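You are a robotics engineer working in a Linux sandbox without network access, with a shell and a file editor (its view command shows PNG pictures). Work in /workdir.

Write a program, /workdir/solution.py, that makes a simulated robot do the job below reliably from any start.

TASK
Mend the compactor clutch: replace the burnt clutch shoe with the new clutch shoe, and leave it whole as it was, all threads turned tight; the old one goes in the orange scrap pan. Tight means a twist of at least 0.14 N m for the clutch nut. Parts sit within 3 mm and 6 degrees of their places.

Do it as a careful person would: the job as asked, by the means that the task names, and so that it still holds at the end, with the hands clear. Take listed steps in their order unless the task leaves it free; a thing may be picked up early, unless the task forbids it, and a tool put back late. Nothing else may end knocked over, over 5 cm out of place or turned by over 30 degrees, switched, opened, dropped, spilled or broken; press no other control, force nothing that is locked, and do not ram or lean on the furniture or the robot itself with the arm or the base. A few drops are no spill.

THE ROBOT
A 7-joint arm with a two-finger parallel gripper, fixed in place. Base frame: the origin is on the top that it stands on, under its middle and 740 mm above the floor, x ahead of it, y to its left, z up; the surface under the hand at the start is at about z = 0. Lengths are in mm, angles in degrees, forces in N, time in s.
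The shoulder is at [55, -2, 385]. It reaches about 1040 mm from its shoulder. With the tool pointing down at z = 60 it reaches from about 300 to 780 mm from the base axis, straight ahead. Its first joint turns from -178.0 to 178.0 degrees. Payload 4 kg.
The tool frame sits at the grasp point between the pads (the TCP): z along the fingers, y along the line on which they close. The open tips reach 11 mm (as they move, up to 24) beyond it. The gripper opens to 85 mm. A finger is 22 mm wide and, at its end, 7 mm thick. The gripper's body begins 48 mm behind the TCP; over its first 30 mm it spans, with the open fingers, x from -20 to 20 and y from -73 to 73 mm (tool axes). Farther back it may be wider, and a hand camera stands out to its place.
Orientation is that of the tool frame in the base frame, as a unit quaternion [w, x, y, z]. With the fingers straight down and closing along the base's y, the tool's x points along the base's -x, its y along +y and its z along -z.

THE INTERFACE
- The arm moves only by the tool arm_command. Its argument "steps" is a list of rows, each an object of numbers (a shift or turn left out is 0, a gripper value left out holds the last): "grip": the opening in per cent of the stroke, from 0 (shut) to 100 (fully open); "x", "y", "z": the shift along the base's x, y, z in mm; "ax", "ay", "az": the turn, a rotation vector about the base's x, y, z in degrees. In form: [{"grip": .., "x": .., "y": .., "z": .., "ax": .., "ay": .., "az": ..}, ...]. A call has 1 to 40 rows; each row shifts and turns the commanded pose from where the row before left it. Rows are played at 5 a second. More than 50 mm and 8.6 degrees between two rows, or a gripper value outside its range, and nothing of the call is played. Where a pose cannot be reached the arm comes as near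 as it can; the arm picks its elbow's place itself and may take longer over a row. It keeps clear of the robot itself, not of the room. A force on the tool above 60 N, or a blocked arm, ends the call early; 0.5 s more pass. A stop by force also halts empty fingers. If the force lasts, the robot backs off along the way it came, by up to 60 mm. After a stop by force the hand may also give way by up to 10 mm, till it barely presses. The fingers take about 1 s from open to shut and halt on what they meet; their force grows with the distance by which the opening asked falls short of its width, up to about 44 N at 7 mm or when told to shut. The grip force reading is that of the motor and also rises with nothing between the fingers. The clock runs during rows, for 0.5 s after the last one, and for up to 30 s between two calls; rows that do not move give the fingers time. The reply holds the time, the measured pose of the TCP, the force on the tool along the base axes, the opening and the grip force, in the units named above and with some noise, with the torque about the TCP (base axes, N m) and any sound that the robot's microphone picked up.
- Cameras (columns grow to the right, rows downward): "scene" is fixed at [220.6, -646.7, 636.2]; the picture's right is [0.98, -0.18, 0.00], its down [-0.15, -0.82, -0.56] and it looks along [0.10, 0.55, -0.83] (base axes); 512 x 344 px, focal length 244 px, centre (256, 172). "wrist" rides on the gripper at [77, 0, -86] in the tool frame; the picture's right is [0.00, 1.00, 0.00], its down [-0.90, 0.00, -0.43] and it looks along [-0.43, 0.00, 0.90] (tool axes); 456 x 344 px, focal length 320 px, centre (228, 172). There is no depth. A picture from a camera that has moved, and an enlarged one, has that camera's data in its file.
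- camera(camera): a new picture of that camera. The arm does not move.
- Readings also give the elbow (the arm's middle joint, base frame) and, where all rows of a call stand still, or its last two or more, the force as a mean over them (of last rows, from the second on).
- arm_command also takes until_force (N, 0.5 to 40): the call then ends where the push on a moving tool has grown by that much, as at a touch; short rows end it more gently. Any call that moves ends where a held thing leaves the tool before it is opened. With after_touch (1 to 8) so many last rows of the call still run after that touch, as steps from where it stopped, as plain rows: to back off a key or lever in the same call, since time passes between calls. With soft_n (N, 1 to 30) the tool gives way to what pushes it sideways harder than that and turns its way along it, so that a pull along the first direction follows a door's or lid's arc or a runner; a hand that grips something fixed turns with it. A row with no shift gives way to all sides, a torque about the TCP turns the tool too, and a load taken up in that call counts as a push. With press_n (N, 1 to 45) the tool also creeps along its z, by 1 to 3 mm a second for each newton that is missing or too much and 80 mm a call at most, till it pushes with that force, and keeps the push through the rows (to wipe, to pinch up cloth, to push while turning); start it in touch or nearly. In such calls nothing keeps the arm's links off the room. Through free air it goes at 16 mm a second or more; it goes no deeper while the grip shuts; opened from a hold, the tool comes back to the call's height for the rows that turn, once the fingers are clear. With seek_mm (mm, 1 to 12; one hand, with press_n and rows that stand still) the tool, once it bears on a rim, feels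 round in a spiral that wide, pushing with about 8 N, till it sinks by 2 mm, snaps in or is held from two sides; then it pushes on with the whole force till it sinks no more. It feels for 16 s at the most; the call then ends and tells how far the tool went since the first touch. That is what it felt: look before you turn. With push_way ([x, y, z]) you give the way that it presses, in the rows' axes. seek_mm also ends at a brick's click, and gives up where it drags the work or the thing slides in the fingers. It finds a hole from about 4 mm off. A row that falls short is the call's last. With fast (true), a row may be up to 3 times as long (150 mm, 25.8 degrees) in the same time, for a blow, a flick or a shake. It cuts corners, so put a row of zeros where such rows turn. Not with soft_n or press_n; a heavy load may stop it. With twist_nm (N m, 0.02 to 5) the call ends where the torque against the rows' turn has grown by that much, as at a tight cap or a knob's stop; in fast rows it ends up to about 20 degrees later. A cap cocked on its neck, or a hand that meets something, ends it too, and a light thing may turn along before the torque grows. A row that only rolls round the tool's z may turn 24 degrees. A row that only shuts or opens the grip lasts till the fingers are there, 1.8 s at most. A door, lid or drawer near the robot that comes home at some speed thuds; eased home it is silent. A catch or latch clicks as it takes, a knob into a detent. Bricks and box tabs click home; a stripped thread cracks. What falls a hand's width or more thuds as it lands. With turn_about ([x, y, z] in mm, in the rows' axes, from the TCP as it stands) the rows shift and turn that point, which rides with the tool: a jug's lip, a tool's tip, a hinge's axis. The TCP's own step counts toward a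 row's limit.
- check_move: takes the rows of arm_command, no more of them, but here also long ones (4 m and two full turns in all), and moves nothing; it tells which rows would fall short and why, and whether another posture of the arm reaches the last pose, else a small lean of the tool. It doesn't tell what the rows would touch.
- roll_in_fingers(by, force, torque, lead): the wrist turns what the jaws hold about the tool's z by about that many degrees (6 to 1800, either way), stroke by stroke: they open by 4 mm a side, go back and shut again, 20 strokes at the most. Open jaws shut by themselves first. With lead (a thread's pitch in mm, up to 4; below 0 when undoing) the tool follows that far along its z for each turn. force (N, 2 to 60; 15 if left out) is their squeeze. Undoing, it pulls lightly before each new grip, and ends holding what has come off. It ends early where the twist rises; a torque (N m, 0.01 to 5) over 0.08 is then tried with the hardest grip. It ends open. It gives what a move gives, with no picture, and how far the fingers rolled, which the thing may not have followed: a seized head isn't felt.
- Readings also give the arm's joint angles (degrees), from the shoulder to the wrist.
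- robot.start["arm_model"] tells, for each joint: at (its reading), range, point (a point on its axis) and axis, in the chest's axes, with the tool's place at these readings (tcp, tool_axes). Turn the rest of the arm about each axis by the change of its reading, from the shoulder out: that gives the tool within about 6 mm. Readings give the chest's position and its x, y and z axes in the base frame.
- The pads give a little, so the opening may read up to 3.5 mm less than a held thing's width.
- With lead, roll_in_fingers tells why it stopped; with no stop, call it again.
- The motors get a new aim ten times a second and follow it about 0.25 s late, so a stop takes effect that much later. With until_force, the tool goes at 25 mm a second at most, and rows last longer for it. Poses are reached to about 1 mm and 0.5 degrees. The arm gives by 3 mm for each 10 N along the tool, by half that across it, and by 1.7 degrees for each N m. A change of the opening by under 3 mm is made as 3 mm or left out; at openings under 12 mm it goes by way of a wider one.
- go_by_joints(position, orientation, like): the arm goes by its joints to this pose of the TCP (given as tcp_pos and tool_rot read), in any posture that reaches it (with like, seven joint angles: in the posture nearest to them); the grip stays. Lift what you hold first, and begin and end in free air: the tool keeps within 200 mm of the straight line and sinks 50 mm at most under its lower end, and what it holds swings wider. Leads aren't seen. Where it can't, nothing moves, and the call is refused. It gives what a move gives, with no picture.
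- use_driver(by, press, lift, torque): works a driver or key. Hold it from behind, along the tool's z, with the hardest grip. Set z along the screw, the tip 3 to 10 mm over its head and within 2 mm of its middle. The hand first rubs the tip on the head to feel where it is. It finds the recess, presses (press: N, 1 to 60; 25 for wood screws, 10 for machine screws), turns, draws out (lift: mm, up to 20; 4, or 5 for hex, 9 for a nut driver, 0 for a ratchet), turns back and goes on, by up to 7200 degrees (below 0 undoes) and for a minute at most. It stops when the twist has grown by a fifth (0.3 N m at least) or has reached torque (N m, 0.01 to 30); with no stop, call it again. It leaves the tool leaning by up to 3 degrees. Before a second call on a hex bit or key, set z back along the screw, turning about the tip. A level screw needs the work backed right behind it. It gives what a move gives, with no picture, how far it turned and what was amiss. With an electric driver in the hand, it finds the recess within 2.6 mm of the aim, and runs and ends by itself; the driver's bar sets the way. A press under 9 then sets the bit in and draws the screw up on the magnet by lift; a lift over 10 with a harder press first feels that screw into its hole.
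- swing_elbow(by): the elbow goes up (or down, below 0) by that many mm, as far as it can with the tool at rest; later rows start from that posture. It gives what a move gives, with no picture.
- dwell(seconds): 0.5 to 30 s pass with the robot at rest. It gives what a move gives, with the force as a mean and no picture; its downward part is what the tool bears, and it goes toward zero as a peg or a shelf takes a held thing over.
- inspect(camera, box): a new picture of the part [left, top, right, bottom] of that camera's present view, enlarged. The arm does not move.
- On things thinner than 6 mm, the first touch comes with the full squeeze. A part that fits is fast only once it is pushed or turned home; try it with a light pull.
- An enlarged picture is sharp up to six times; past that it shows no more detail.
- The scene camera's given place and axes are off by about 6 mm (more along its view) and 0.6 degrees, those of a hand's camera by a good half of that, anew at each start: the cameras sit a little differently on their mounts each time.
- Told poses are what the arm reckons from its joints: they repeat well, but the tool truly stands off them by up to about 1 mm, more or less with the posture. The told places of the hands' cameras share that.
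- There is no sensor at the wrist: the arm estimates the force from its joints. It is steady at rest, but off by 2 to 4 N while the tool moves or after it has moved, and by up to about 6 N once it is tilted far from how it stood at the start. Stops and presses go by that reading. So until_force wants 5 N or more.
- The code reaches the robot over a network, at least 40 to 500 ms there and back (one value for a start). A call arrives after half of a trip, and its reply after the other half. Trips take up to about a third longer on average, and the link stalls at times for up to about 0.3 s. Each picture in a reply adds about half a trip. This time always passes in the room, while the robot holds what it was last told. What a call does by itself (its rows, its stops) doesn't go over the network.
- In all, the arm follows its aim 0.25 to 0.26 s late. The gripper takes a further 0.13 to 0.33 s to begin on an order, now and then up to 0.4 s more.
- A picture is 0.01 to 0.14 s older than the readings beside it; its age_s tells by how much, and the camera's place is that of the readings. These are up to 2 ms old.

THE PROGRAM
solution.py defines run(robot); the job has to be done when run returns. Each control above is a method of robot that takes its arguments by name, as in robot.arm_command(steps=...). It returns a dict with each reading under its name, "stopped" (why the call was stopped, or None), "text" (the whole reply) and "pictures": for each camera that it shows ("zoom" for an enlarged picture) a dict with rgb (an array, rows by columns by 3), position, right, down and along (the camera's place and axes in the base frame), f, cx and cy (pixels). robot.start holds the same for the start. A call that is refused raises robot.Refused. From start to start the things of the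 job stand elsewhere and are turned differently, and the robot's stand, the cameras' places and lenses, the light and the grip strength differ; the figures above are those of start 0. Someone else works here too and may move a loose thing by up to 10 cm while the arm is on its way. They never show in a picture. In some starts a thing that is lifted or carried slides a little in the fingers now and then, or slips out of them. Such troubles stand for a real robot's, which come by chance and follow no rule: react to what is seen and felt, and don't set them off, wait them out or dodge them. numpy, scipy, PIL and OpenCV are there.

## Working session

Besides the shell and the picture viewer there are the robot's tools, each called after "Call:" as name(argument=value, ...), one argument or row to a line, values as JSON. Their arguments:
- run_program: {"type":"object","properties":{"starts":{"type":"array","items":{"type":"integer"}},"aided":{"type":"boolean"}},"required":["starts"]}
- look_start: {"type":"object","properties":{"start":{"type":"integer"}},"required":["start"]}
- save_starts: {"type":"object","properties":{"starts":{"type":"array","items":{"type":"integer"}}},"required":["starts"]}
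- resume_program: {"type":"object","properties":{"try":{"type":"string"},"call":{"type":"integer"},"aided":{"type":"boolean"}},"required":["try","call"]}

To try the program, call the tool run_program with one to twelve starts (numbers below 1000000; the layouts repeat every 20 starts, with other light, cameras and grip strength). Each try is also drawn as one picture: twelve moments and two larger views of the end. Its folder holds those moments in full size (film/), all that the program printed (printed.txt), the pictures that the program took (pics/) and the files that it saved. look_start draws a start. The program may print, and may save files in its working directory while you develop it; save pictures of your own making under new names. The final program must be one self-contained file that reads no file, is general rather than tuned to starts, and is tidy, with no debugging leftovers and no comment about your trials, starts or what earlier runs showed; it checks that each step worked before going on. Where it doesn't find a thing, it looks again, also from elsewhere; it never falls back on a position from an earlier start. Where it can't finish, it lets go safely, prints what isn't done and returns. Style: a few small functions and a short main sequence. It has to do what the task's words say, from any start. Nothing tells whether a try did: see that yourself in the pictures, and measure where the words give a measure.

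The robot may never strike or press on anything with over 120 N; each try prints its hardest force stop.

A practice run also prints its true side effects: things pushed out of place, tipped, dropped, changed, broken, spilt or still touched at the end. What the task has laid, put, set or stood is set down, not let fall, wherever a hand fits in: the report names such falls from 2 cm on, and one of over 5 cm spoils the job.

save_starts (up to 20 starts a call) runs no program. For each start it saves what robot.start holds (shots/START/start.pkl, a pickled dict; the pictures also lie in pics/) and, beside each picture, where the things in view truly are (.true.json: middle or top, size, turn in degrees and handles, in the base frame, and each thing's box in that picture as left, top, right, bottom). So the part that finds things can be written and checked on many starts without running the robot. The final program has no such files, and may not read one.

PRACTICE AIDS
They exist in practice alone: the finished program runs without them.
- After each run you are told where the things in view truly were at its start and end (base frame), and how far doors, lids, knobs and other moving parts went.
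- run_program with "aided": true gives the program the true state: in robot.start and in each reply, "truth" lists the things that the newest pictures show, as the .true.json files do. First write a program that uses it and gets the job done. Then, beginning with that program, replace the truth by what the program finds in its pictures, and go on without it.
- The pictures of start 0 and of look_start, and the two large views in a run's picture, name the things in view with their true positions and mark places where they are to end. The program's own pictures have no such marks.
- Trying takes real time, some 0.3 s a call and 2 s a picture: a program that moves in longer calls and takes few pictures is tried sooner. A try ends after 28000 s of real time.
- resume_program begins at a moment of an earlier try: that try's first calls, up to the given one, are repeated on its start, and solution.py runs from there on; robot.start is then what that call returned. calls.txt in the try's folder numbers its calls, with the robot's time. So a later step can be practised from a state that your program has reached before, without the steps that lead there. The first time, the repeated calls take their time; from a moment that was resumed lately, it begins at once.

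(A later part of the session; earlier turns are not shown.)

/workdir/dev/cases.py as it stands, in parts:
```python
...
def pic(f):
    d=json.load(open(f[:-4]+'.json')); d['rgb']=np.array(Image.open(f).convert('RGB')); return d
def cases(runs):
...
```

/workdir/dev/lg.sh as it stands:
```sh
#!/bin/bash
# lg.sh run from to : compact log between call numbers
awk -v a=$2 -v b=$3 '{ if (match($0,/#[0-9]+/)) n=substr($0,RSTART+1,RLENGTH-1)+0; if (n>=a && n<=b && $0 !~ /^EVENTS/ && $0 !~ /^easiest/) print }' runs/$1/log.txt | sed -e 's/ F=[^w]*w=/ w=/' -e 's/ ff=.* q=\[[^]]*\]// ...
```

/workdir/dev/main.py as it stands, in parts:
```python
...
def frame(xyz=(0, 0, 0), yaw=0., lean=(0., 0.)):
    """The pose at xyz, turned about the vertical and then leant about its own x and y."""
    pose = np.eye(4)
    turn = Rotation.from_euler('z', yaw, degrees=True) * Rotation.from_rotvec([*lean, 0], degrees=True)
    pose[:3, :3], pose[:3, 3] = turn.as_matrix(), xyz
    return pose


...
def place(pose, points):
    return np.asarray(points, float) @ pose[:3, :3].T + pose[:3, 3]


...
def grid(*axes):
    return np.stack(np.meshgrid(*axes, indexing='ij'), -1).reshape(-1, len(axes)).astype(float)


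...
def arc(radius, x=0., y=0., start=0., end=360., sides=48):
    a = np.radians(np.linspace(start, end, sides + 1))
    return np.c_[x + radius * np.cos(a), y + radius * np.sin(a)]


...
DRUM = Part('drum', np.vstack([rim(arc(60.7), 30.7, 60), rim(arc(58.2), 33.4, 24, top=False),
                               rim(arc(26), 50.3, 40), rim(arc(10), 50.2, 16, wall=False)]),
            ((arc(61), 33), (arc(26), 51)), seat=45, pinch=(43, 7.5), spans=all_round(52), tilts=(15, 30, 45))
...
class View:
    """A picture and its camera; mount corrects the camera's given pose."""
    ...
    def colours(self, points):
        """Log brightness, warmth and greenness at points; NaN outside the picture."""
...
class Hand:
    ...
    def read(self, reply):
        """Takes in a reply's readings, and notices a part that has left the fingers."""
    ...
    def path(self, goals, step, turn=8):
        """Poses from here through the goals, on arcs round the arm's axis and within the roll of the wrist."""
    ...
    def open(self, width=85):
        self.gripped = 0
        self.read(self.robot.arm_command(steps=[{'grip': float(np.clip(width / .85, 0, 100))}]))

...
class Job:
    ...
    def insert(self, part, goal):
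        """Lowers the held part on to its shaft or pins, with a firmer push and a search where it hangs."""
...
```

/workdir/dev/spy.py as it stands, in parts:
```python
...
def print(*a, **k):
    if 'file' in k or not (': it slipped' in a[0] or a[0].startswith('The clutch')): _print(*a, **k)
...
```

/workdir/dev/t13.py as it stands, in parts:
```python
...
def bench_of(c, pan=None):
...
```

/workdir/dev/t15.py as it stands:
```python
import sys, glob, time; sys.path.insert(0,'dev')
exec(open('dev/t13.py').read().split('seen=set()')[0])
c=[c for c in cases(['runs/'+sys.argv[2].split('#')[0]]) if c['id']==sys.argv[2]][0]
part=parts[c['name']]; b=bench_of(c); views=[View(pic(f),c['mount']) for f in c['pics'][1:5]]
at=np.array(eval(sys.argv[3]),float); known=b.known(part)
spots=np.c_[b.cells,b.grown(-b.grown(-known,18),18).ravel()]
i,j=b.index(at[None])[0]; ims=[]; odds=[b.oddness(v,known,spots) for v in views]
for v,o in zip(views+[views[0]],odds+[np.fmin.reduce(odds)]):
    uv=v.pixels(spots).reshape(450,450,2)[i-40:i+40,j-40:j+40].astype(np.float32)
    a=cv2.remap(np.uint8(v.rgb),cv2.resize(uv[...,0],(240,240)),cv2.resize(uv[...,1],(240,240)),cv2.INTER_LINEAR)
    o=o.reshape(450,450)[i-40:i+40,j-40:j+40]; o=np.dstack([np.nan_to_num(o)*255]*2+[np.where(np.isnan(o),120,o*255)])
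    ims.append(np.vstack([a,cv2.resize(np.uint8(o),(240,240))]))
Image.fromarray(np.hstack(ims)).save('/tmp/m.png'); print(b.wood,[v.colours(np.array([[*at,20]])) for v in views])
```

Call:
run_program(
  starts=[21,23,25,27,29,34,35,38,20,33,37,39],
  aided=true,
)

```text
start 21: the program ran to its end; ended at 1096 s after 442 calls; force stops 0; side effects: none; picture: runs/032_start21/film.png
truly, at the start (base frame, mm): clutch shoe middle [526.0, 129.0, 9.0], turned -94.0 degrees; clutch drum middle [450.0, 240.0, 71.0], turned 0.0 degrees; thick clutch washer middle [450.0, 240.0, 100.0], turned 0.0 degrees; clutch nut middle [450.0, 240.0, 109.0], turned 0.0 degrees; orange scrap pan top [680.0, 260.0, 4.0], turned 0.0 degrees; orange scrap pan middle [680.0, 260.0, 15.0], turned 0.0 degrees
truly, at the end (base frame, mm): clutch drum middle [450.0, 241.0, 71.0], turned 0.0 degrees; thick clutch washer middle [451.0, 241.0, 100.0], turned 0.0 degrees; clutch nut middle [450.0, 240.0, 109.0], turned 68.0 degrees; burnt clutch shoe middle [659.0, 266.0, 13.0], turned 60.0 degrees; orange scrap pan top [689.0, 260.0, 4.0], turned 2.0 degrees; clutch leaflet middle [416.0, 476.0, 133.0], turned 9.0 degrees; orange scrap pan middle [689.0, 260.0, 15.0], turned 2.0 degrees
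burnt shoe: something is in the way of the fingers
solution.py:426: RuntimeWarning: All-NaN slice encountered
  lining, body = (np.nanmedian(view.colours(place(pose, points)), 0) for points in (lining, body))
DROP burnt shoe #126 r151 z14 t90; #167 tumble 0.68; #127 found burnt shoe +40 t91; #168 burnt shoe grip w76 o85 t50 c11.0; #215 tumble 0.68; #175 found burnt shoe +40 t90; #216 burnt shoe grip w76 o85 t50 c11.0; DROP burnt shoe #233 r95 z15 t13; #242 out of reach, approached as far as the a; #243 out of reach, approached as far as the a; #249 out of reach, approached as far as the a; #250 out of reach, approached as far as the a; #256 out of reach, approached as far as the a; #257 out of reach, approached as far as the a; #276 tumble 0.19; #284 tumble 0.19; #234 found burnt shoe +54 t8; #289 burnt shoe grip w28 o40 t0 c6.0; DROP nut #412 r40 z84 t2; #413 found nut +3 t0 cpu 120

start 23: the program ran to its end; ended at 633 s after 351 calls; force stops 0; side effects: none; picture: runs/032_start23/film.png
truly, at the start (base frame, mm): clutch shoe middle [198.0, -207.0, 9.0], turned -81.0 degrees; clutch drum middle [184.0, -453.0, 71.0], turned 135.0 degrees; thick clutch washer middle [184.0, -453.0, 100.0], turned 135.0 degrees; clutch nut middle [184.0, -453.0, 109.0], turned 135.0 degrees; orange scrap pan top [7.0, -304.0, 4.0], turned 135.0 degrees
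truly, at the end (base frame, mm): clutch shoe middle [214.0, -422.0, 53.0], turned 45.0 degrees; clutch shoe middle [142.0, -441.0, 53.0], turned 165.0 degrees; clutch shoe middle [164.0, -123.0, 9.0], turned -79.0 degrees; shoe keeper plate middle [281.0, -278.0, 7.0], turned 164.0 degrees; clutch drum middle [372.0, -411.0, 25.0], turned 109.0 degrees; thick clutch washer middle [272.0, -553.0, 4.0], turned 150.0 degrees; clutch nut middle [268.0, -368.0, 5.0], turned 90.0 degrees; burnt clutch shoe middle [5.0, -308.0, 13.0], turned -105.0 degrees; orange scrap pan top [7.0, -304.0, 4.0], turned 135.0 degrees; orange scrap pan middle [7.0, -304.0, 15.0], turned 135.0 degrees
new shoe: the new shoe has moved
Stopped: the arm cannot reach the place of the new shoe. Not done: fit the new shoe, fit the keeper plate, fit the drum, fit the washer, tighten the nut.
#53 nut hold [-3.5 -0.3 -1.6] y-0 t0.0 True; #70 washer hold [-1.3 -0.2 -1.7] y-0 t3.2 True; DROP drum #89 r76 z58 t40; #127 tumble 0.79; #90 found drum +37 t40; #195 found new shoe +4 t0; #216 new shoe grip w28 o40 t20 c7.0; #350 straighten cpu 28

start 25: the program ran to its end; ended at 971 s after 327 calls; force stops 0; side effects: none; picture: runs/032_start25/film.png
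truly, at the start (base frame, mm): clutch shoe middle [562.0, -172.0, 9.0], turned -55.0 degrees; clutch drum middle [500.0, -10.0, 71.0], turned 0.0 degrees; thick clutch washer middle [500.0, -10.0, 100.0], turned 0.0 degrees; clutch nut middle [500.0, -10.0, 109.0], turned 0.0 degrees; orange scrap pan top [730.0, 10.0, 4.0], turned 0.0 degrees; orange scrap pan middle [730.0, 10.0, 15.0], turned 0.0 degrees; clutch leaflet middle [453.0, 248.0, 133.0], turned 7.0 degrees
truly, at the end (base frame, mm): clutch drum middle [500.0, -9.0, 71.0], turned 6.0 degrees; thick clutch washer middle [500.0, -9.0, 100.0], turned 0.0 degrees; clutch nut middle [500.0, -10.0, 109.0], turned -117.0 degrees; burnt clutch shoe middle [727.0, 13.0, 13.0], turned 119.0 degrees; orange scrap pan top [730.0, 10.0, 4.0], turned 0.0 degrees; clutch leaflet middle [453.0, 248.0, 133.0], turned 7.0 degrees; orange scrap pan middle [730.0, 10.0, 15.0], turned 0.0 degrees
keeper plate: the keeper plate has moved
#62 out of reach, approached as far as the a; #63 out of reach, approached as far as the a; #65 out of reach, approached as far as the a; #66 out of reach, approached as far as the a; #69 tumble 0.91; DROP nut #92 r97 z5 t0; #93 found nut +3 t0; #221 found keeper plate +4 t0; #266 drum lower 3.5; #268 STOP stopped in row 3: it sank and bears again, or is h z=104; #269 drum insert 3.5 cpu 34

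start 27: the program ran to its end; ended at 881 s after 345 calls; force stops 0; side effects: clutch shoe burnt was dropped, not set down; picture: runs/032_start27/film.png
truly, at the start (base frame, mm): clutch shoe middle [466.0, -132.0, 9.0], turned 28.0 degrees; clutch drum middle [361.0, -346.0, 71.0], turned 135.0 degrees; thick clutch washer middle [361.0, -346.0, 100.0], turned 135.0 degrees; orange scrap pan top [184.0, -198.0, 4.0], turned 135.0 degrees
truly, at the end (base frame, mm): clutch drum middle [361.0, -347.0, 71.0], turned 106.0 degrees; thick clutch washer middle [360.0, -347.0, 100.0], turned -95.0 degrees; clutch nut middle [361.0, -346.0, 109.0], turned 33.0 degrees; burnt clutch shoe middle [176.0, -153.0, 13.0], turned -151.0 degrees; orange scrap pan top [184.0, -198.0, 4.0], turned 135.0 degrees; clutch leaflet middle [184.0, -548.0, 133.0], turned 137.0 degrees; orange scrap pan middle [184.0, -198.0, 15.0], turned 135.0 degrees
DROP washer #78 r103 z4 t180; #79 found washer +3 t0; DROP burnt shoe #153 unseen; #154 found burnt shoe +4 t0; DROP new shoe #174 unseen; #175 found new shoe +4 t0; #190 SLIP z=68; #191 found new shoe +4 t0; #196 new shoe grip w76 o85 t0 c2.0; #209 new shoe hold [-0.5 -1.3 -1.4] y0 t3.7 True; DROP drum #252 unseen; #253 found drum +4 t7; DROP washer #292 r133 z4 t180; #293 found washer +3 t0 cpu 37

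start 29: the program ran to its end; ended at 1186 s after 528 calls; force stops 0; side effects: none; picture: runs/032_start29/film.png
truly, at the start (base frame, mm): clutch shoe middle [426.0, -126.0, 9.0], turned -156.0 degrees; clutch drum middle [361.0, -346.0, 71.0], turned 135.0 degrees; thick clutch washer middle [361.0, -346.0, 100.0], turned 135.0 degrees; clutch nut middle [361.0, -346.0, 109.0], turned 135.0 degrees; orange scrap pan top [184.0, -198.0, 4.0], turned 135.0 degrees; clutch leaflet middle [134.0, -459.0, 133.0], turned 140.0 degrees; orange scrap pan middle [184.0, -198.0, 15.0], turned 135.0 degrees
truly, at the end (base frame, mm): clutch drum middle [361.0, -347.0, 71.0], turned 136.0 degrees; thick clutch washer middle [360.0, -347.0, 100.0], turned 81.0 degrees; clutch nut middle [361.0, -346.0, 109.0], turned -89.0 degrees; burnt clutch shoe middle [186.0, -200.0, 13.0], turned -106.0 degrees; orange scrap pan top [184.0, -198.0, 4.0], turned 135.0 degrees; clutch leaflet middle [134.0, -459.0, 133.0], turned 140.0 degrees; orange scrap pan middle [184.0, -198.0, 15.0], turned 135.0 degrees
DROP nut #61 unseen; #62 found nut +3 t0; DROP keeper plate #132 unseen; #133 found keeper plate +3 t0; #182 new shoe grip w76 o85 t0 c1.0; DROP new shoe #196 unseen; #197 found new shoe +4 t0; DROP new shoe #216 unseen; #257 tumble 0.75; #217 found new shoe +40 t88; #258 new shoe grip w76 o85 t35 c7.5; #274 new shoe hold [ 0.  0. -0.] y0 t0.0 False; DROP washer #361 unseen; #401 tumble 0.75; #362 found washer +39 t57; #403 washer grip w32 o44 t35 c7.5; #435 SLIP z=66; #436 found washer +4 t0; DROP washer #455 unseen; #456 found washer +3 t0; DROP nut #495 r116 z5 t180; #496 found nut +3 t0 cpu 82

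start 34: the program ran to its end; ended at 1308 s after 584 calls; force stops 0; side effects: none; picture: runs/032_start34/film.png
truly, at the start (base frame, mm): clutch shoe middle [330.0, -229.0, 9.0], turned 41.0 degrees; clutch drum middle [255.0, -382.0, 71.0], turned 135.0 degrees; thick clutch washer middle [255.0, -382.0, 100.0], turned 135.0 degrees; clutch nut middle [255.0, -382.0, 109.0], turned 135.0 degrees; orange scrap pan top [78.0, -233.0, 4.0], turned 135.0 degrees
truly, at the end (base frame, mm): clutch drum middle [255.0, -382.0, 71.0], turned 109.0 degrees; thick clutch washer middle [255.0, -382.0, 100.0], turned 63.0 degrees; clutch nut middle [255.0, -382.0, 109.0], turned 106.0 degrees; burnt clutch shoe middle [96.0, -255.0, 13.0], turned -75.0 degrees; orange scrap pan top [78.0, -233.0, 4.0], turned 135.0 degrees; clutch leaflet middle [102.0, -561.0, 133.0], turned 135.0 degrees; orange scrap pan middle [78.0, -233.0, 15.0], turned 135.0 degrees
washer: the washer has moved
DROP keeper plate #105 r192 z12 t6; #106 found keeper plate +3 t6; DROP keeper plate #126 r200 z11 t5; #127 found keeper plate +4 t5; #186 SLIP z=42; #187 found new shoe +4 t0; #204 SLIP z=48; #205 found new shoe +4 t0; DROP new shoe #224 r129 z9 t180; #225 found new shoe +4 t4; DROP new shoe #244 r139 z9 t180; #285 tumble 0.17; #293 tumble 0.86; #245 found new shoe +48 t3; #305 SLIP z=68; #346 tumble 0.43; #355 tumble 0.18; #389 tumble 0.81; #306 found new shoe +83 t1; #404 new shoe hold [-7.   0.9 -7.7] y-0 t0.0 True; DROP keeper plate #425 r139 z7 t0; #426 found keeper plate +4 t0; #461 SLIP z=134; #462 found drum +4 t0; #492 found washer +3 t0; DROP washer #510 r145 z4 t0; #511 found was cpu 136

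start 35: the program ran to its end; ended at 802 s after 293 calls; force stops 0; side effects: none; picture: runs/032_start35/film.png
truly, at the start (base frame, mm): clutch shoe middle [586.0, 61.0, 9.0], turned 57.0 degrees; clutch drum middle [500.0, 190.0, 71.0], turned 0.0 degrees; orange scrap pan top [730.0, 210.0, 4.0], turned 0.0 degrees; clutch leaflet middle [417.0, 425.0, 133.0], turned 9.0 degrees; bearings box middle [0.0, 515.0, 50.0], turned 10.0 degrees
truly, at the end (base frame, mm): clutch drum middle [500.0, 191.0, 71.0], turned -31.0 degrees; thick clutch washer middle [500.0, 191.0, 100.0], turned 1.0 degrees; clutch nut middle [500.0, 190.0, 109.0], turned 163.0 degrees; burnt clutch shoe middle [707.0, 214.0, 13.0], turned 150.0 degrees; orange scrap pan top [730.0, 210.0, 4.0], turned 0.0 degrees; clutch leaflet middle [417.0, 425.0, 133.0], turned 9.0 degrees; orange scrap pan middle [730.0, 210.0, 15.0], turned 0.0 degrees
nut: the nut has moved
DROP drum #192 r196 z25 t0; #193 found drum +4 t0; DROP drum #212 r145 z25 t0; #213 found drum +4 t0; #261 found nut +3 t0 cpu 27

start 38: the program ran to its end; ended at 1293 s after 658 calls; force stops 0; side effects: none; picture: runs/032_start38/film.png
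truly, at the start (base frame, mm): clutch shoe middle [194.0, -239.0, 9.0], turned -79.0 degrees; clutch drum middle [184.0, -382.0, 71.0], turned 135.0 degrees; thick clutch washer middle [184.0, -382.0, 100.0], turned 135.0 degrees; clutch nut middle [184.0, -382.0, 109.0], turned 135.0 degrees; orange scrap pan top [7.0, -233.0, 4.0], turned 135.0 degrees; clutch leaflet middle [65.0, -567.0, 133.0], turned 131.0 degrees
truly, at the end (base frame, mm): 
Stopped: the drum is nowhere to be seen. Not done: fit the drum, fit the washer, tighten the nut.
DROP nut #54 r124 z5 t180; #55 found nut +3 t0; DROP keeper plate #125 r147 z13 t7; #126 found keeper plate +3 t7; DROP keeper plate #146 r189 z7 t0; #147 found keeper plate +4 t0; DROP burnt shoe #188 r122 z9 t180; #189 found burnt shoe +4 t0; #194 burnt shoe grip w28 o40 t0 c4.0; #206 SLIP z=70; #207 found burnt shoe +4 t0; DROP new shoe #227 unseen; #228 found new shoe +4 t0; #245 new shoe grip w28 o40 t20 c7.0; DROP keeper plate #302 unseen; #303 found keeper plate +4 t0; DROP keeper plate #324 unseen; #364 tumble 0.80; #325 found keeper plate +39 t42; #379 keeper plate hold [ 1.3  0.4 -2.5] y-0 t3.5 True; DROP drum #400 unseen; #401 found drum +4 t0; DROP drum #422 unseen; #458 tumble 0 cpu 113

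start 20: the program ran to its end; ended at 1022 s after 382 calls; force stops 0; side effects: none; picture: runs/032_start20/film.png
truly, at the start (base frame, mm): clutch shoe middle [386.0, -422.0, 9.0], turned -71.0 degrees; clutch drum middle [219.0, -488.0, 71.0], turned 135.0 degrees; thick clutch washer middle [219.0, -488.0, 100.0], turned 135.0 degrees; clutch nut middle [219.0, -488.0, 109.0], turned 135.0 degrees; orange scrap pan top [294.0, -303.0, 4.0], turned 135.0 degrees; clutch leaflet middle [62.0, -672.0, 133.0], turned 122.0 degrees
truly, at the end (base frame, mm): clutch drum middle [219.0, -488.0, 71.0], turned 135.0 degrees; thick clutch washer middle [219.0, -489.0, 100.0], turned 41.0 degrees; clutch nut middle [219.0, -488.0, 109.0], turned -52.0 degrees; burnt clutch shoe middle [294.0, -310.0, 13.0], turned -105.0 degrees; orange scrap pan top [294.0, -303.0, 4.0], turned 135.0 degrees; clutch leaflet middle [62.0, -672.0, 133.0], turned 122.0 degrees; orange scrap pan middle [294.0, -303.0, 15.0], turned 135.0 degrees
DROP nut #54 r144 z5 t180; #55 found nut +3 t0; DROP washer #91 r104 z4 t0; #92 found washer +3 t0; #110 washer hold [-1.8  1.2 -2.4] y-0 t0.0 True; #185 SLIP z=80; #186 found new shoe +4 t0; #191 new shoe grip w28 o40 t0 c4.0; DROP new shoe #226 unseen; #227 found new shoe +4 t0; #232 new shoe grip w28 o34 t20 c9.0; DROP washer #333 r49 z83 t2; #334 found washer +3 t0 cpu 37

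start 33: the program ran to its end; ended at 1338 s after 596 calls; force stops 0; side effects: none; picture: runs/032_start33/film.png
truly, at the start (base frame, mm): clutch shoe middle [268.0, -210.0, 9.0], turned 98.0 degrees; clutch drum middle [255.0, -382.0, 71.0], turned 135.0 degrees; thick clutch washer middle [255.0, -382.0, 100.0], turned 135.0 degrees; clutch nut middle [255.0, -382.0, 109.0], turned 135.0 degrees; orange scrap pan top [78.0, -233.0, 4.0], turned 135.0 degrees; clutch leaflet middle [37.0, -495.0, 133.0], turned 131.0 degrees; orange scrap pan middle [78.0, -233.0, 15.0], turned 135.0 degrees
truly, at the end (base frame, mm): clutch shoe middle [285.0, -351.0, 53.0], turned 44.0 degrees; clutch shoe middle [214.0, -371.0, 53.0], turned 165.0 degrees; clutch shoe middle [265.0, -300.0, 24.0], turned 28.0 degrees; shoe keeper plate middle [444.0, -491.0, 7.0], turned 167.0 degrees; clutch drum middle [445.0, -346.0, 25.0], turned 154.0 degrees; thick clutch washer middle [347.0, -476.0, 4.0], turned 138.0 degrees; clutch nut middle [336.0, -298.0, 5.0], turned 90.0 degrees; burnt clutch shoe middle [70.0, -240.0, 13.0], turned 16.0 degrees; orange scrap pan top [72.0, -226.0, 4.0], turned 137.0 degrees; clutch leaflet middle [36.0, -496.0, 133.0], turned 131.0 degrees; orange scrap pan middle [72.0, -226.0, 15.0], turned 137.0 degrees
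burnt shoe: the scrap pan has moved
new shoe: something is in the way of the fingers
new shoe: something is in the way of the fingers
new shoe: something is in the way of the fingers
new shoe: something is in the way of the fingers
new shoe: something is in the way of the fingers
new shoe: something is in the way of the fingers
new shoe: something is in the way of the fingers
new shoe: something is in the way of the fingers
new shoe: something is in the way of the fingers
new shoe: something is in the way of the fingers
new shoe: something is in the way of the fingers
Stopped: the new shoe could not be placed. Not done: fit the new shoe, fit the keeper plate, fit the drum, fit the washer, tighten the nut.
DROP keeper plate #106 r106 z19 t4; #107 found keeper plate +3 t4; DROP burnt shoe #148 r119 z14 t90; #189 tumble 0.56; #149 found burnt shoe +40 t90; #194 burnt shoe grip w76 o85 t90 c13.0; #222 found scrap pan +10 t0; DROP new shoe #252 r84 z24 t90; #293 tumble 0.59; #253 found new shoe +40 t89; #294 new shoe grip w76 o85 t35 c9.5; #308 out of reach, approached as far as the a; #309 out of reach, approached as far as the a; #341 tumble 0.56; #299 found new shoe +42 t86; #342 new shoe grip w76 o85 t35 c9.5; #352 out of reach, approached as far as the a; #353 out of reach, approached as far as the a; #369 tumble 0.55; #347 found new shoe +22 t86; #370 new shoe grip w76 o85 t35 c9.5; #380 out cpu 261

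start 37: the program ran to its end; ended at 1020 s after 365 calls; force stops 0; side effects: none; picture: runs/032_start37/film.png
truly, at the start (base frame, mm): clutch shoe middle [509.0, 357.0, 9.0], turned 158.0 degrees; clutch drum middle [290.0, 417.0, 71.0], turned 45.0 degrees; thick clutch washer middle [290.0, 417.0, 100.0], turned 45.0 degrees; clutch nut middle [290.0, 417.0, 109.0], turned 45.0 degrees; orange scrap pan top [438.0, 594.0, 4.0], turned 45.0 degrees; clutch leaflet middle [156.0, 592.0, 133.0], turned 39.0 degrees
truly, at the end (base frame, mm): clutch drum middle [290.0, 417.0, 71.0], turned 74.0 degrees; thick clutch washer middle [291.0, 417.0, 100.0], turned 44.0 degrees; clutch nut middle [290.0, 417.0, 109.0], turned 171.0 degrees; burnt clutch shoe middle [420.0, 578.0, 13.0], turned -164.0 degrees; orange scrap pan top [438.0, 594.0, 4.0], turned 45.0 degrees; clutch leaflet middle [156.0, 592.0, 133.0], turned 39.0 degrees; orange scrap pan middle [438.0, 594.0, 15.0], turned 45.0 degrees
DROP keeper plate #105 r128 z16 t10; #106 found keeper plate +3 t9; DROP new shoe #169 r219 z14 t90; #210 tumble 0.63; #170 found new shoe +40 t92; #211 new shoe grip w76 o85 t50 c9.0; #226 new shoe hold [3.6 1.2 1.4] y-0 t0.0 True; DROP drum #291 r150 z25 t0; #292 found drum +4 t0 cpu 56

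start 39: the program ran to its end; ended at 821 s after 299 calls; force stops 0; side effects: clutch shoe burnt was dropped, not set down; picture: runs/032_start39/film.png
truly, at the start (base frame, mm): clutch shoe middle [668.0, -140.0, 9.0], turned -35.0 degrees; clutch drum middle [500.0, 90.0, 71.0], turned 0.0 degrees; thick clutch washer middle [500.0, 90.0, 100.0], turned 0.0 degrees; clutch nut middle [500.0, 90.0, 109.0], turned 0.0 degrees; orange scrap pan top [730.0, 110.0, 4.0], turned 0.0 degrees; clutch leaflet middle [412.0, 298.0, 133.0], turned -6.0 degrees; orange scrap pan middle [730.0, 110.0, 15.0], turned 0.0 degrees
truly, at the end (base frame, mm): clutch drum middle [500.0, 90.0, 71.0], turned 0.0 degrees; thick clutch washer middle [501.0, 91.0, 100.0], turned 0.0 degrees; clutch nut middle [500.0, 90.0, 109.0], turned 123.0 degrees; burnt clutch shoe middle [699.0, 129.0, 13.0], turned -91.0 degrees; orange scrap pan top [730.0, 110.0, 4.0], turned 0.0 degrees; clutch leaflet middle [412.0, 298.0, 133.0], turned -6.0 degrees; orange scrap pan middle [730.0, 110.0, 15.0], turned 0.0 degrees
burnt shoe: the scrap pan has moved
DROP burnt shoe #126 r204 z13 t180; #127 found burnt shoe +4 t0; #132 found scrap pan +10 t0; DROP keeper plate #181 r224 z7 t0; #182 found keeper plate +4 t0; DROP keeper plate #203 r164 z13 t7; #204 found keeper plate +3 t5 cpu 28
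```

```bash
cd /workdir; dev/lg.sh 032_start23 186 232 260 | grep -v "check would" ; grep "check would" runs/032_start23/log.txt | sed 's/.*check would/would/' | sed -E 's/[0-9]+\.[0-9]+/N/g' | sort | uniq -c | sort -rn | head; dev/lg.sh 032_start23 286 289 260;  dev/lg.sh 032_start23 346 360 260
```

```text
 #186 arm_ t=517 [6.5, -304.4, 21.3] roll=-5 w=85.2 
 #187 arm_ t=520 [6.3, -304.5, 154.6] roll=-5 w=85.2 
 #188 see burnt shoe [ 7. -303.7 1.2] y-105 t0.0 d=[-0.3 -0.8 -1.1] score 0.89 fresh -0.83 TRUE [5.0, -308.0, 13.0] foot 4.0 y-105.0 t0
 #189 see scrap pan [ 9.4 -301.4 -3.7] y135 t0.0 d=[ 1.7 2.9 -3.7] score 0.97 TRUE [7.0, -304.0, 15.0] foot 0.0 y135.0 t0
pick new shoe
 grip [ 1. 0. 18.] y0 t0.0 76 85 True 0.0
 #191 arm_ t=525 [198.6, -203.4, 154.7] roll=-26 w=85.2 
 #192 arm_ t=526 [198.3, -203.1, 154.8] roll=-26 w=85.2 
 #193 see new shoe [ 197. -202.8 -0.6] y-82 t0.0 d=[-1.5 0. -0.6] score 0.89 fresh 0.95 TRUE [198.0, -207.0, 9.0] foot 0.0 y-81.0 t0
 #194 arm_* t=531 [196.7, -203.4, 68.6] roll=-26 w=85.2 
 #195 see new shoe [ 192.2 -202.6 -5.1] y-113 t0.0 d=[-4.8 0.4 -5.1] score 0.03 fresh -0.61 TRUE [164.0, -122.0, 9.0] foot 0.0 y-79.0 t0
LOST in pick the new shoe has moved
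search new shoe
 #196 arm_ t=535 [196.8, -203.4, 155.2] roll=-26 w=85.2 
 #197 arm_ t=536 [196.6, -203.2, 154.8] roll=-26 w=85.2 
 #199 see new shoe [ 164.1 -118.6 -0.8] y-80 t0.0 d=[-0.5 0.7 -0.8] score 0.88 fresh 0.95 TRUE [164.0, -122.0, 9.0] foot 0.0 y-79.0 t0
 #199 see new shoe [ 164.5 -120.6 -2.1] y101 t0.0 d=[-2.7 6.5 -2.1] score 0.34 fresh 0.25 TRUE [164.0, -122.0, 9.0] foot 0.0 y-79.0 t0
pick new shoe
 grip [ 4. 7.2 28.7] y90 t20.0 28 40 False 7.0
 #217 arm_ t=547 [217.6, -112.9, 155.0] roll=46 lean=[-0.3 19.9] w=85.2 
 #218 arm_ t=549 [217.5, -113.5, 154.8] roll=46 lean=[-0.1 20. ] w=40.4 
 #219 see new shoe [ 161.9 -119.8 -0.6] y-79 t0.0 d=[-2.3 -0.6 -0.6] score 0.89 fresh 0.94 TRUE [164.0, -122.0, 9.0] foot 0.0 y-79.0 t0
 #220 arm_* t=554 [186.8, -118.4, 75.8] roll=54 lean=[-0.1 20. ] w=40.4 
 #221 see new shoe [ 161.4 -119.8 -0.6] y-79 t0.0 d=[-1. -0.2 -0.6] score 0.85 fresh 0.94 TRUE [164.0, -122.0, 9.0] foot 0.0 y-79.0 t0
 #222 arm_* t=558 [169.6, -123.7, 28.5] roll=59 lean=[ 0.4 20.1] w=40.4 
 #223 see new shoe [ 161.2 -119.8 -0.1] y-79 t0.0 d=[-0.8 -0. -0.1] score 0.80 fresh 0.92 TRUE [164.0, -122.0, 9.0] foot 0.0 y-79.0 t0
 #224 arm_* t=560 [169.7, -121.7, 28.1] roll=58 lean=[-0.1 20. ] w=40.4 
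 #225 arm_ t=562 [169.6, -121.8, 28.1] roll=59 lean=[-0.1 20. ] w=27.6 
fit new shoe
fit new shoe
park new shoe
     74 would fall short: row 1 (row 1: joint 4 at its end (1 is at the shoulder); short by N mm and N degrees; another posture of the arm reaches the l
     24 would fall short: row 1, 3, 4, 5, 6, 7 (row 1: joint 4 at its end (1 is at the shoulder); short by N mm and N degrees; another posture of the ar
     18 would fall short: row 1, 4, 5, 6, 7 (row 1: joint 4 at its end (1 is at the shoulder); short by N mm and N degrees; another posture of the arm r
      6 would fall short: row 3, 4, 5, 6, 7 (row 3: joint 4 at its end (1 is at the shoulder); short by N mm and N degrees; no clear posture reaches the
      6 would fall short: row 2, 3, 4 (row 2: joint 4 at its end (1 is at the shoulder); short by N mm and N degrees; no clear posture reaches the last p
      4 would fall short: row 4 (row 4: the arm would meet the robot's body; short by N mm and N degrees; another posture of the arm reaches the last pos
      4 would fall short: row 1, 5, 6, 7 (row 1: joint 4 at its end (1 is at the shoulder); short by N mm and N degrees; another posture of the arm reac
 #286 check would fall short: row 1, 4, 5, 6, 7 (row 1: joint 4 at its end (1 is at the shoulder); short by 117.0 mm and 0.0 degrees; another posture of the arm r
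 #287 check would fall short: row 1, 4, 5, 6, 7 (row 1: joint 4 at its end (1 is at the shoulder); short by 117.0 mm and 0.0 degrees; another posture of the arm r
 #288 check would fall short: row 1 (row 1: joint 4 at its end (1 is at the shoulder); short by 117.0 mm and 0.0 degrees; another posture of the arm reaches the l
 #289 check would fall short: row 1, 3, 4, 5, 6, 7 (row 1: joint 4 at its end (1 is at the shoulder); short by 117.0 mm and 0.0 degrees; another posture of the ar
 #346 arm_* t=604 [169.8, -121.8, 28.0] roll=58 lean=[-0.1 20. ] w=27.6 STOP:stopped in row 3: touch 
 #347 arm_ t=606 [169.7, -121.9, 28.0] roll=58 lean=[-0.1 20. ] w=37.2 
 #348 arm_ t=619 [169.1, -121.6, 299.2] roll=59 lean=[-0.3 19.8] w=37.2 
 #349 arm_ t=621 [246.9, -208.6, 200.2] roll=58 w=37.2 
 #350 go_b t=630 [246.6, -208.9, 200.6] roll=59 w=37.2 
 #351 arm_ t=633 [170.0, -121.0, 300.0] roll=58 lean=[-0.1 20.1] w=37.2 
```

```bash
cd /workdir; dev/lg.sh 032_start25 27 72 150 | grep -v "arm_"; dev/lg.sh 032_start25 258 274 200
```

```text
search scrap pan
 #31 see scrap pan [657.9 6.3 -2.4] y3 t4.1 d=[ 0.4 -5.1 -2.4] score 0.39 
 #32 see scrap pan [511.7 8.4 76.7] y1 t0.0 d=[ -1.7 -11.1 -1.3] score 0.44 
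 #33 see scrap pan [ 597. -390.6 -0.2] y108 t0.0 d=[-4.4 14. -0.2] score 0.28 
 #34 see scrap pan [476.2 -9.4 74.4] y91 t3.9 d=[ 2.7 19.1 -3.6] score 0.54 
 #38 see scrap pan [426.1 276.5 -0.3] y76 t0.0 d=[ 8.7 9.1 -0.3] score 0.45 
 #39 see scrap pan [505.8 234.6 -0.6] y152 t0.0 d=[-15.6 -16.8 -0.6] score 0.28 
 #40 see scrap pan [593.2 235.6 -1.8] y163 t3.1 d=[-0.2 0.1 -1.8] score 0.31 
 #41 see scrap pan [323.2 192.1 -5. ] y13 t0.0 d=[ 1.8 4.7 -5. ] score 0.36 
 #44 see scrap pan [507.8 234.8 1.7] y106 t4.8 d=[ 2.3 -0.7 1.7] score 0.41 TRUE [730.0, 10.0, 15.0] foot 0.0 y0.0 t0
 #45 see scrap pan [312.9 207.3 4.8] y97 t0.0 d=[-0.5 3.8 4.8] score 0.33 TRUE [730.0, 10.0, 15.0] foot 0.0 y0.0 t0
 #46 see scrap pan [551.5 238.1 0.4] y166 t0.0 d=[-2. 18.6 0.4] score 0.22 TRUE [730.0, 10.0, 15.0] foot 0.0 y0.0 t0
 #47 see scrap pan [293. 254.2 -5.1] y26 t0.0 d=[11.5 10.8 -5.1] score 0.17 TRUE [730.0, 10.0, 15.0] foot 0.0 y0.0 t0
 #50 see scrap pan [522. 34.8 72.3] y4 t0.0 d=[ 0.6 -8.6 -5.7] score 0.31 TRUE [730.0, 10.0, 15.0] foot 0.0 y0.0 t0
 #51 see scrap pan [322.6 232.7 -5.7] y140 t0.0 d=[ 9.2 5.2 -5.7] score 0.17 TRUE [730.0, 10.0, 15.0] foot 0.0 y0.0 t0
 #52 see scrap pan [657. 15.1 -5.4] y-1 t0.0 d=[-0.4 -4.3 -5.4] score 0.28 TRUE [730.0, 10.0, 15.0] foot 0.0 y0.0 t0
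 #53 see scrap pan [337.9 247.9 0.4] y27 t0.0 d=[-15.6 -11.5 0.4] score 0.25 TRUE [730.0, 10.0, 15.0] foot 0.0 y0.0 t0
 #56 see scrap pan [703.8 14. 4.5] y-180 t0.0 d=[ 6.3 10.5 4.5] score 0.50 
 #57 see scrap pan [465.4 22. 82.6] y1 t3.1 d=[7.9 2.6 4.6] score 0.51 
 #58 see scrap pan [728.6 14.5 5.9] y1 t0.0 d=[ -8.8 -21. 5.9] score 0.47 
 #59 see scrap pan [325.6 199.9 -2.8] y7 t0.0 d=[ 4.2 -11.5 -2.8] score 0.32 
 #69 tumble scrap pan [727.5 8.6 16. ] t2 guess [705.4 11.5 15. ] score 0.91 TRUE [730.0, 10.0, 15.0] t0
search new shoe
 #72 see new shoe [ 558.6 -173.7 -4.4] y125 t0.0 d=[-1.2 -5.8 -4.4] score 0.40 fresh 0.03 TRUE [562.0, -172.0, 9.0] foot 0.0 y-55.0 t0
 #72 see new shoe [ 558.9 -169.4 0.8] y-55 t0.0 d=[ 3.8 -8.1 0.8] score 0.81 fresh 0.44 TRUE [562.0, -172.0, 9.0] foot 0.0 y-55.0 t0
pick nut
 grip [ 0. 0. 26.5] y0 t0.0 19 31 True 0.0
 #258 arm_ t=669 [344.7, -193.1, 134.8] roll=4 w=52.0 
 #259 arm_ t=671 [421.5, -102.6, 134.0] roll=-14 w=52.0 
 #260 arm_ t=673 [421.4, -102.3, 185.3] roll=-14 w=52.0 
 #261 arm_ t=675 [499.6, -10.7, 185.6] roll=-0 w=52.0 
 #262 arm_* t=676 [499.7, -10.1, 182.8] roll=0 w=52.0 
check_hold drum
 #263 see drum [499.2 -11.3 127.6] y-1 t0.4 d=[-0.9 -1.3 1. ] score 0.82 TRUE [500.0, -11.0, 153.0] foot 127.0 y0.0 t0
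 hold [-0.8 -1.3 1. ] y0 t0.0 True
 #264 arm_* t=678 [500.3, -9.6, 180.1] roll=-0 w=52.0 
insert drum
lower drum
 #265 arm_* t=684 [499.8, -9.2, 104.8] roll=-0 w=51.6 
 #266 arm_* t=686 [499.9, -9.3, 103.7] roll=-0 w=51.6 STOP:stopped in row 5: touch 
 lowered gap 3.5 True
 #267 arm_* t=688 [500.3, -9.6, 103.7] roll=-0 w=51.6 STOP:stopped in row 6: touch 
 #268 arm_ t=698 [500.1, -10.4, 103.6] roll=0 w=51.6 STOP:stopped in row 3: it sank and bears again, or is held from two sides; the commanded pose is now the measured one ['the tool went since the fir
 #269 arm_* t=700 [500.1, -10.4, 103.7] roll=0 w=51.6 STOP:stopped in row 7: touch 
 lowered gap 3.5 False
fit drum
 #270 arm_ t=702 [500.0, -10.7, 161.2] roll=0 w=51.6 
 #271 arm_* t=704 [500.9, -8.9, 180.6] roll=-0 w=51.6 
check_hold drum
 #272 see drum [500.5 -10.1 122. ] y-2 t0.2 d=[ 0.5 0.3 -3.4] score 0.85 TRUE [501.0, -9.0, 148.0] foot 122.0 y6.0 t0
 hold [-0.4 -1. -2.4] y-0 t0.0 True
 #273 arm_* t=705 [499.7, -10.1, 184.1] roll=0 w=51.6 
insert drum
lower drum
 #274 arm_* t=712 [499.5, -9.7, 108.5] roll=-0 w=51.6 
```

```bash
cd /workdir; cat > dev/t19.py <<'EOF'
import sys, glob, time; sys.path.insert(0,'dev')
exec(open('dev/t13.py').read().split('seen=set()')[0])
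np.set_printoptions(precision=2)
for c in cases(sorted(glob.glob('runs/03[12]_*')+glob.glob('runs/016_*'))):
    if c['name']!='scrap pan' or c['state'] or c['yaw'] is None: continue
    b=bench_of(c); views=[View(pic(f),c['mount']) for f in c['survey']]; pan=frame((*c['at'][:2],0),c['yaw'])
    P=np.array([np.nanmedian(v.colours(place(pan, grid(np.arange(-60, 61, 15), np.arange(-45, 46, 15), [4]))),0)[1:] for v in views])
    D=np.array([np.nanmedian(v.colours(place(b.poses[DRUM],np.c_[arc(44),np.full(49,33)])),0)[1:] for v in views])
    print(c['id'][:11],'wood',b.wood,'pan',np.nanmedian(P,0)-b.wood,'drum',np.nanmedian(D,0)-b.wood)
EOF
python dev/t19.py main 2>/dev/null
```

```text
016_start0# wood [0.51 0.14] pan [ 1.07 -0.06] drum [ 0.52 -0.85]
016_start1# wood [0.42 0.07] pan [ 0.68 -0.28] drum [ 0.5  -0.82]
016_start10 wood [0.48 0.12] pan [ 0.61 -0.26] drum [ 0.48 -0.82]
016_start11 wood [0.45 0.05] pan [ 0.63 -0.23] drum [ 0.49 -0.81]
016_start2# wood [0.46 0.1 ] pan [ 0.68 -0.28] drum [ 0.54 -0.91]
016_start3# wood [0.33 0.15] pan [ 0.75 -0.23] drum [ 0.53 -0.88]
016_start4# wood [0.39 0.08] pan [ 0.63 -0.27] drum [ 0.48 -0.86]
016_start5# wood [0.46 0.13] pan [ 0.69 -0.27] drum [ 0.58 -0.9 ]
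016_start6# wood [0.46 0.08] pan [ 0.67 -0.22] drum [ 0.44 -0.85]
016_start7# wood [0.53 0.15] pan [ 0.64 -0.21] drum [ 0.49 -0.86]
016_start8# wood [0.26 0.09] pan [ 0.63 -0.26] drum [ 0.48 -0.82]
016_start9# wood [0.47 0.08] pan [ 0.64 -0.25] drum [ 0.55 -0.91]
031_start0# wood [0.51 0.14] pan [ 1.06 -0.06] drum [ 0.51 -0.85]
031_start10 wood [0.48 0.12] pan [ 0.6  -0.26] drum [ 0.47 -0.83]
031_start11 wood [0.46 0.05] pan [ 0.63 -0.23] drum [ 0.49 -0.82]
031_start12 wood [0.53 0.09] pan [ 0.68 -0.24] drum [ 0.45 -0.86]
031_start13 wood [0.56 0.12] pan [ 0.63 -0.23] drum [ 0.42 -0.82]
031_start16 wood [0.43 0.15] pan [ 0.6  -0.25] drum [ 0.41 -0.81]
031_start17 wood [0.4  0.09] pan [ 0.67 -0.23] drum [ 0.47 -0.81]
031_start19 wood [0.23 0.12] pan [ 0.7  -0.27] drum [ 0.54 -0.85]
031_start2# wood [0.46 0.1 ] pan [ 0.68 -0.27] drum [ 0.53 -0.91]
031_start4# wood [0.39 0.08] pan [ 0.62 -0.27] drum [ 0.49 -0.86]
031_start6# wood [0.45 0.08] pan [ 0.66 -0.22] drum [ 0.44 -0.85]
031_start8# wood [0.27 0.09] pan [ 0.63 -0.25] drum [ 0.48 -0.82]
032_start20 wood [0.45 0.11] pan [ 1.06 -0.09] drum [ 0.55 -0.89]
032_start21 wood [0.41 0.07] pan [ 0.69 -0.27] drum [ 0.53 -0.87]
032_start23 wood [0.56 0.14] pan [ 0.68 -0.24] drum [ 0.47 -0.85]
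032_start27 wood [0.44 0.03] pan [ 0.63 -0.27] drum [ 0.58 -0.93]
032_start29 wood [0.42 0.06] pan [ 0.61 -0.26] drum [ 0.53 -0.88]
032_start33 wood [0.44 0.08] pan [ 0.61 -0.25] drum [ 0.47 -0.85]
032_start34 wood [0.46 0.11] pan [ 0.63 -0.26] drum [ 0.49 -0.87]
032_start35 wood [0.42 0.08] pan [ 0.69 -0.28] drum [ 0.58 -0.89]
032_start37 wood [0.4 0.1] pan [ 0.59 -0.23] drum [ 0.49 -0.8 ]
032_start38 wood [0.54 0.08] pan [ 0.68 -0.21] drum [ 0.44 -0.82]
032_start39 wood [0.28 0.08] pan [ 0.66 -0.24] drum [ 0.51 -0.81]
```

```bash
cd /workdir; dev/lg.sh 032_start34 243 296 150 | grep -v "arm_" | grep -v "score 0.[0-2]"; dev/lg.sh 032_start34 303 392 150 | grep -v "arm_" | grep -v "score 0.[0-2]"
```

```text
DROP new shoe #244 r139 z9 t180 [{'name': 'clutch shoe', 'centre': [352.0, -481.0, 9.0], 'size': [28.0, 76.0, 18.0], 'yaw': -34.0, 'tilt': 180, 'foot_
LOST in fit it slipped out of the fingers
search new shoe
 #258 see new shoe [ 177.1 -389.7 11.4] y46 t0.0 d=[6.9 4.1 3.4] score 0.33 fresh -0.73 TRUE [213.0, -371.0, 53.0] foot 44.0 y165.0 t0
 #265 see new shoe [ 195.2 -542.7 -1.4] y50 t4.2 d=[-7.5 7.5 -1.4] score 0.31 fresh -0.50 TRUE [352.0, -481.0, 9.0] foot 0.0 y-34.0 t180
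 #268 see new shoe [ 298. -386.9 46.7] y-1 t0.0 d=[-3. 4. 2.7] score 0.38 fresh -0.53 TRUE [285.0, -351.0, 53.0] foot 44.0 y46.0 t0
 #269 see new shoe [ 268. -309.9 5.2] y51 t0.0 d=[-6.7 4.2 -2.8] score 0.31 fresh 0.17 TRUE [285.0, -351.0, 53.0] foot 44.0 y46.0 t0
 #274 see new shoe [ 404.2 -313. 27.1] y148 t6.5 d=[ 3.4 -0.2 -5.9] score 0.41 fresh -0.90 TRUE [285.0, -351.0, 53.0] foot 44.0 y46.0 t0
 #277 see new shoe [ 242.1 -344.4 47.8] y112 t0.0 d=[-3.7 -1.5 3.8] score 0.39 fresh 0.07 TRUE [213.0, -371.0, 53.0] foot 44.0 y165.0 t0
 #293 tumble new shoe [ 352.6 -479.8 7.7] t3 guess [ 369.1 -486.9 16.2] score 0.86 TRUE [285.0, -351.0, 53.0] t0
pick new shoe
 grip [ 1. 0. 18.] y0 t0.0 76 85 True 0.0
fit new shoe
LOST in fit it slipped out of the fingers
search new shoe
 #318 see new shoe [ 224. -404.5 46.8] y-141 t0.0 d=[ 0.1 -0.5 2.8] score 0.39 fresh -1.34 TRUE [213.0, -371.0, 53.0] foot 44.0 y165.0 t0
 #320 see new shoe [ 244.6 -455.9 3.2] y46 t0.0 d=[ 6.4 5.9 -4.8] score 0.34 fresh -0.57 TRUE [344.0, -474.0, 9.0] foot 0.0 y-28.0 t180
 #324 see new shoe [ 188.5 -533.7 -6.2] y60 t0.0 d=[ 1.8 -3.5 -6.2] score 0.32 fresh -0.47 TRUE [344.0, -474.0, 9.0] foot 0.0 y-28.0 t180
 #329 see new shoe [ 478.5 -485.1 0.6] y1 t3.4 d=[-2.5 -2.2 -2.4] score 0.30 fresh 0.32 TRUE [344.0, -474.0, 9.0] foot 0.0 y-28.0 t180
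 #331 see new shoe [ 299.3 -385.9 43.7] y10 t0.0 d=[-1.7 8.9 -0.3] score 0.30 fresh -0.21 TRUE [285.0, -351.0, 53.0] foot 44.0 y46.0 t0
 #336 see new shoe [ 266.5 -304.1 5.7] y-134 t0.0 d=[-1. -0.5 -2.3] score 0.34 fresh -0.47 TRUE [285.0, -351.0, 53.0] foot 44.0 y46.0 t0
 #346 tumble new shoe [ 339.4 -469.2 8.6] t3 guess [ 353.1 -446.9 16.3] score 0.43 TRUE [285.0, -351.0, 53.0] t0
 #360 see new shoe [ 210.2 -557.7 0.3] y41 t3.6 d=[-0. 4.1 0.3] score 0.30 fresh -0.62 TRUE [344.0, -474.0, 9.0] foot 0.0 y-28.0 t180
 #362 see new shoe [ 239.8 -451. 8.2] y45 t0.0 d=[5.6 2.8 0.2] score 0.37 fresh -0.58 TRUE [213.0, -371.0, 53.0] foot 44.0 y165.0 t0
 #367 see new shoe [ 189.8 -533.5 -6.9] y47 t0.0 d=[-0.4 0.3 -6.9] score 0.30 fresh -0.07 TRUE [344.0, -474.0, 9.0] foot 0.0 y-28.0 t180
 #367 see new shoe [ 191. -532.4 -6.3] y-135 t0.0 d=[-5. -4.5 -6.3] score 0.31 fresh -0.32 TRUE [344.0, -474.0, 9.0] foot 0.0 y-28.0 t180
 #371 see new shoe [ 294.5 -385.4 38. ] y-3 t3.1 d=[-2.5 1.5 -6. ] score 0.43 fresh -0.57 TRUE [285.0, -351.0, 53.0] foot 44.0 y46.0 t0
 #371 see new shoe [ 299. -384.9 41.7] y-170 t3.6 d=[-6.1 2. -2.3] score 0.30 fresh -0.56 TRUE [285.0, -351.0, 53.0] foot 44.0 y46.0 t0
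 #373 see new shoe [ 268.9 -305.8 5.3] y-125 t0.0 d=[-6.6 -6.2 -2.7] score 0.33 fresh -0.48 TRUE [285.0, -351.0, 53.0] foot 44.0 y46.0 t0
 #374 see new shoe [ 448.6 -383.8 36. ] y-84 t0.0 d=[ 3.6 -5.1 3. ] score 0.39 fresh -0.09 TRUE [344.0, -474.0, 9.0] foot 0.0 y-28.0 t180
 #377 see new shoe [ 343. -466.2 4.5] y151 t0.0 d=[-5.8 -9.4 4.5] score 0.36 fresh 0.58 TRUE [344.0, -474.0, 9.0] foot 0.0 y-28.0 t180
 #377 see new shoe [ 344.9 -462.2 0.2] y-17 t0.0 d=[ 3.5 -9.2 0.2] score 0.37 fresh 1.23 TRUE [344.0, -474.0, 9.0] foot 0.0 y-28.0 t180
 #389 tumble new shoe [ 344.9 -473.2 9.8] t1 guess [ 329.1 -494.9 21.9] score 0.81 TRUE [285.0, -351.0, 53.0] t0
pick new shoe
 grip [ 1. 0. 18.] y0 t0.0 76 85 True 0.0
```

```bash
cd /workdir; python dev/cases.py >/dev/null; python - <<'EOF'
import sys; sys.path.insert(0,'dev')
from cases import *
for c in cases(['runs/032_start34','runs/032_start21']): print(c['id'],c['name'],c['at'],len(c['pics']), {k:v[:3,3].round() for k,v in c['state']['poses'].items() if k in('washer','nut','drum','keeper plate')} if c['state'] and len(c['pics'])>4 else '')
EOF
python dev/t15.py main 032_start34#245 352,-481
```

```text
032_start34#27 scrap pan [  75.3 -231.8   -5.8] 1 
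032_start34#29 new shoe [ 328.5 -227.8   -2.3] 1 
032_start34#106 keeper plate [ 384.  -522.5    5. ] 1 
032_start34#127 keeper plate [ 409.2 -506.     3.9] 1 
032_start34#187 new shoe [ 329.  -232.1    0.6] 1 
032_start34#205 new shoe [ 304.1 -311.6   -2.1] 1 
032_start34#225 new shoe [ 356.2 -463.9   -0.8] 1 
032_start34#245 new shoe [ 352.6 -479.8    7.7] 5 {'nut': array([ 342., -301.,    0.]), 'washer': array([ 348., -476.,    0.]), 'drum': array([ 444., -339.,    0.]), 'keeper plate': array([ 448., -486.,    0.])}
032_start34#306 new shoe [ 344.9 -473.2    9.8] 9 {'nut': array([ 342., -301.,    0.]), 'washer': array([ 348., -476.,    0.]), 'drum': array([ 444., -339.,    0.]), 'keeper plate': array([ 448., -486.,    0.])}
032_start34#426 keeper plate [ 377.2 -446.3   -0.2] 1 
032_start34#462 drum [ 461.7 -355.1   -0.8] 1 
032_start34#491 washer [ 382.2 -514.4    0.4] 1 
032_start34#511 washer [ 355.4 -485.1   -0.1] 1 
032_start34#531 washer [ 329.7 -449.    -2.2] 1 
032_start21#27 scrap pan [685.3 263.   -4.4] 2 
032_start21#29 new shoe [525.1 134.    1.5] 2 
032_start21#127 burnt shoe [595.3 204.8  18.5] 5 {'nut': array([444., 125.,   0.]), 'washer': array([318., 242.,   0.]), 'drum': array([489.,  27.,   0.]), 'keeper plate': array([355.,  89.,   0.])}
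032_start21#175 burnt shoe [595.4 205.   18.2] 5 {'nut': array([444., 125.,   0.]), 'washer': array([318., 242.,   0.]), 'drum': array([489.,  27.,   0.]), 'keeper plate': array([355.,  89.,   0.])}
032_start21#234 burnt shoe [474.2 342.2  -5.1] 6 {'nut': array([444., 125.,   0.]), 'washer': array([318., 242.,   0.]), 'drum': array([489.,  27.,   0.]), 'keeper plate': array([355.,  89.,   0.])}
032_start21#413 nut [452.4 201.4  79. ] 1 
[0.5 0.1] [array([[5. , 0.1, 0. ]], dtype=float32), array([[4.9, 0.1, 0. ]], dtype=float32), array([[5.3, 0.1, 0. ]], dtype=float32), array([[5.1, 0.1, 0. ]], dtype=float32)]
```

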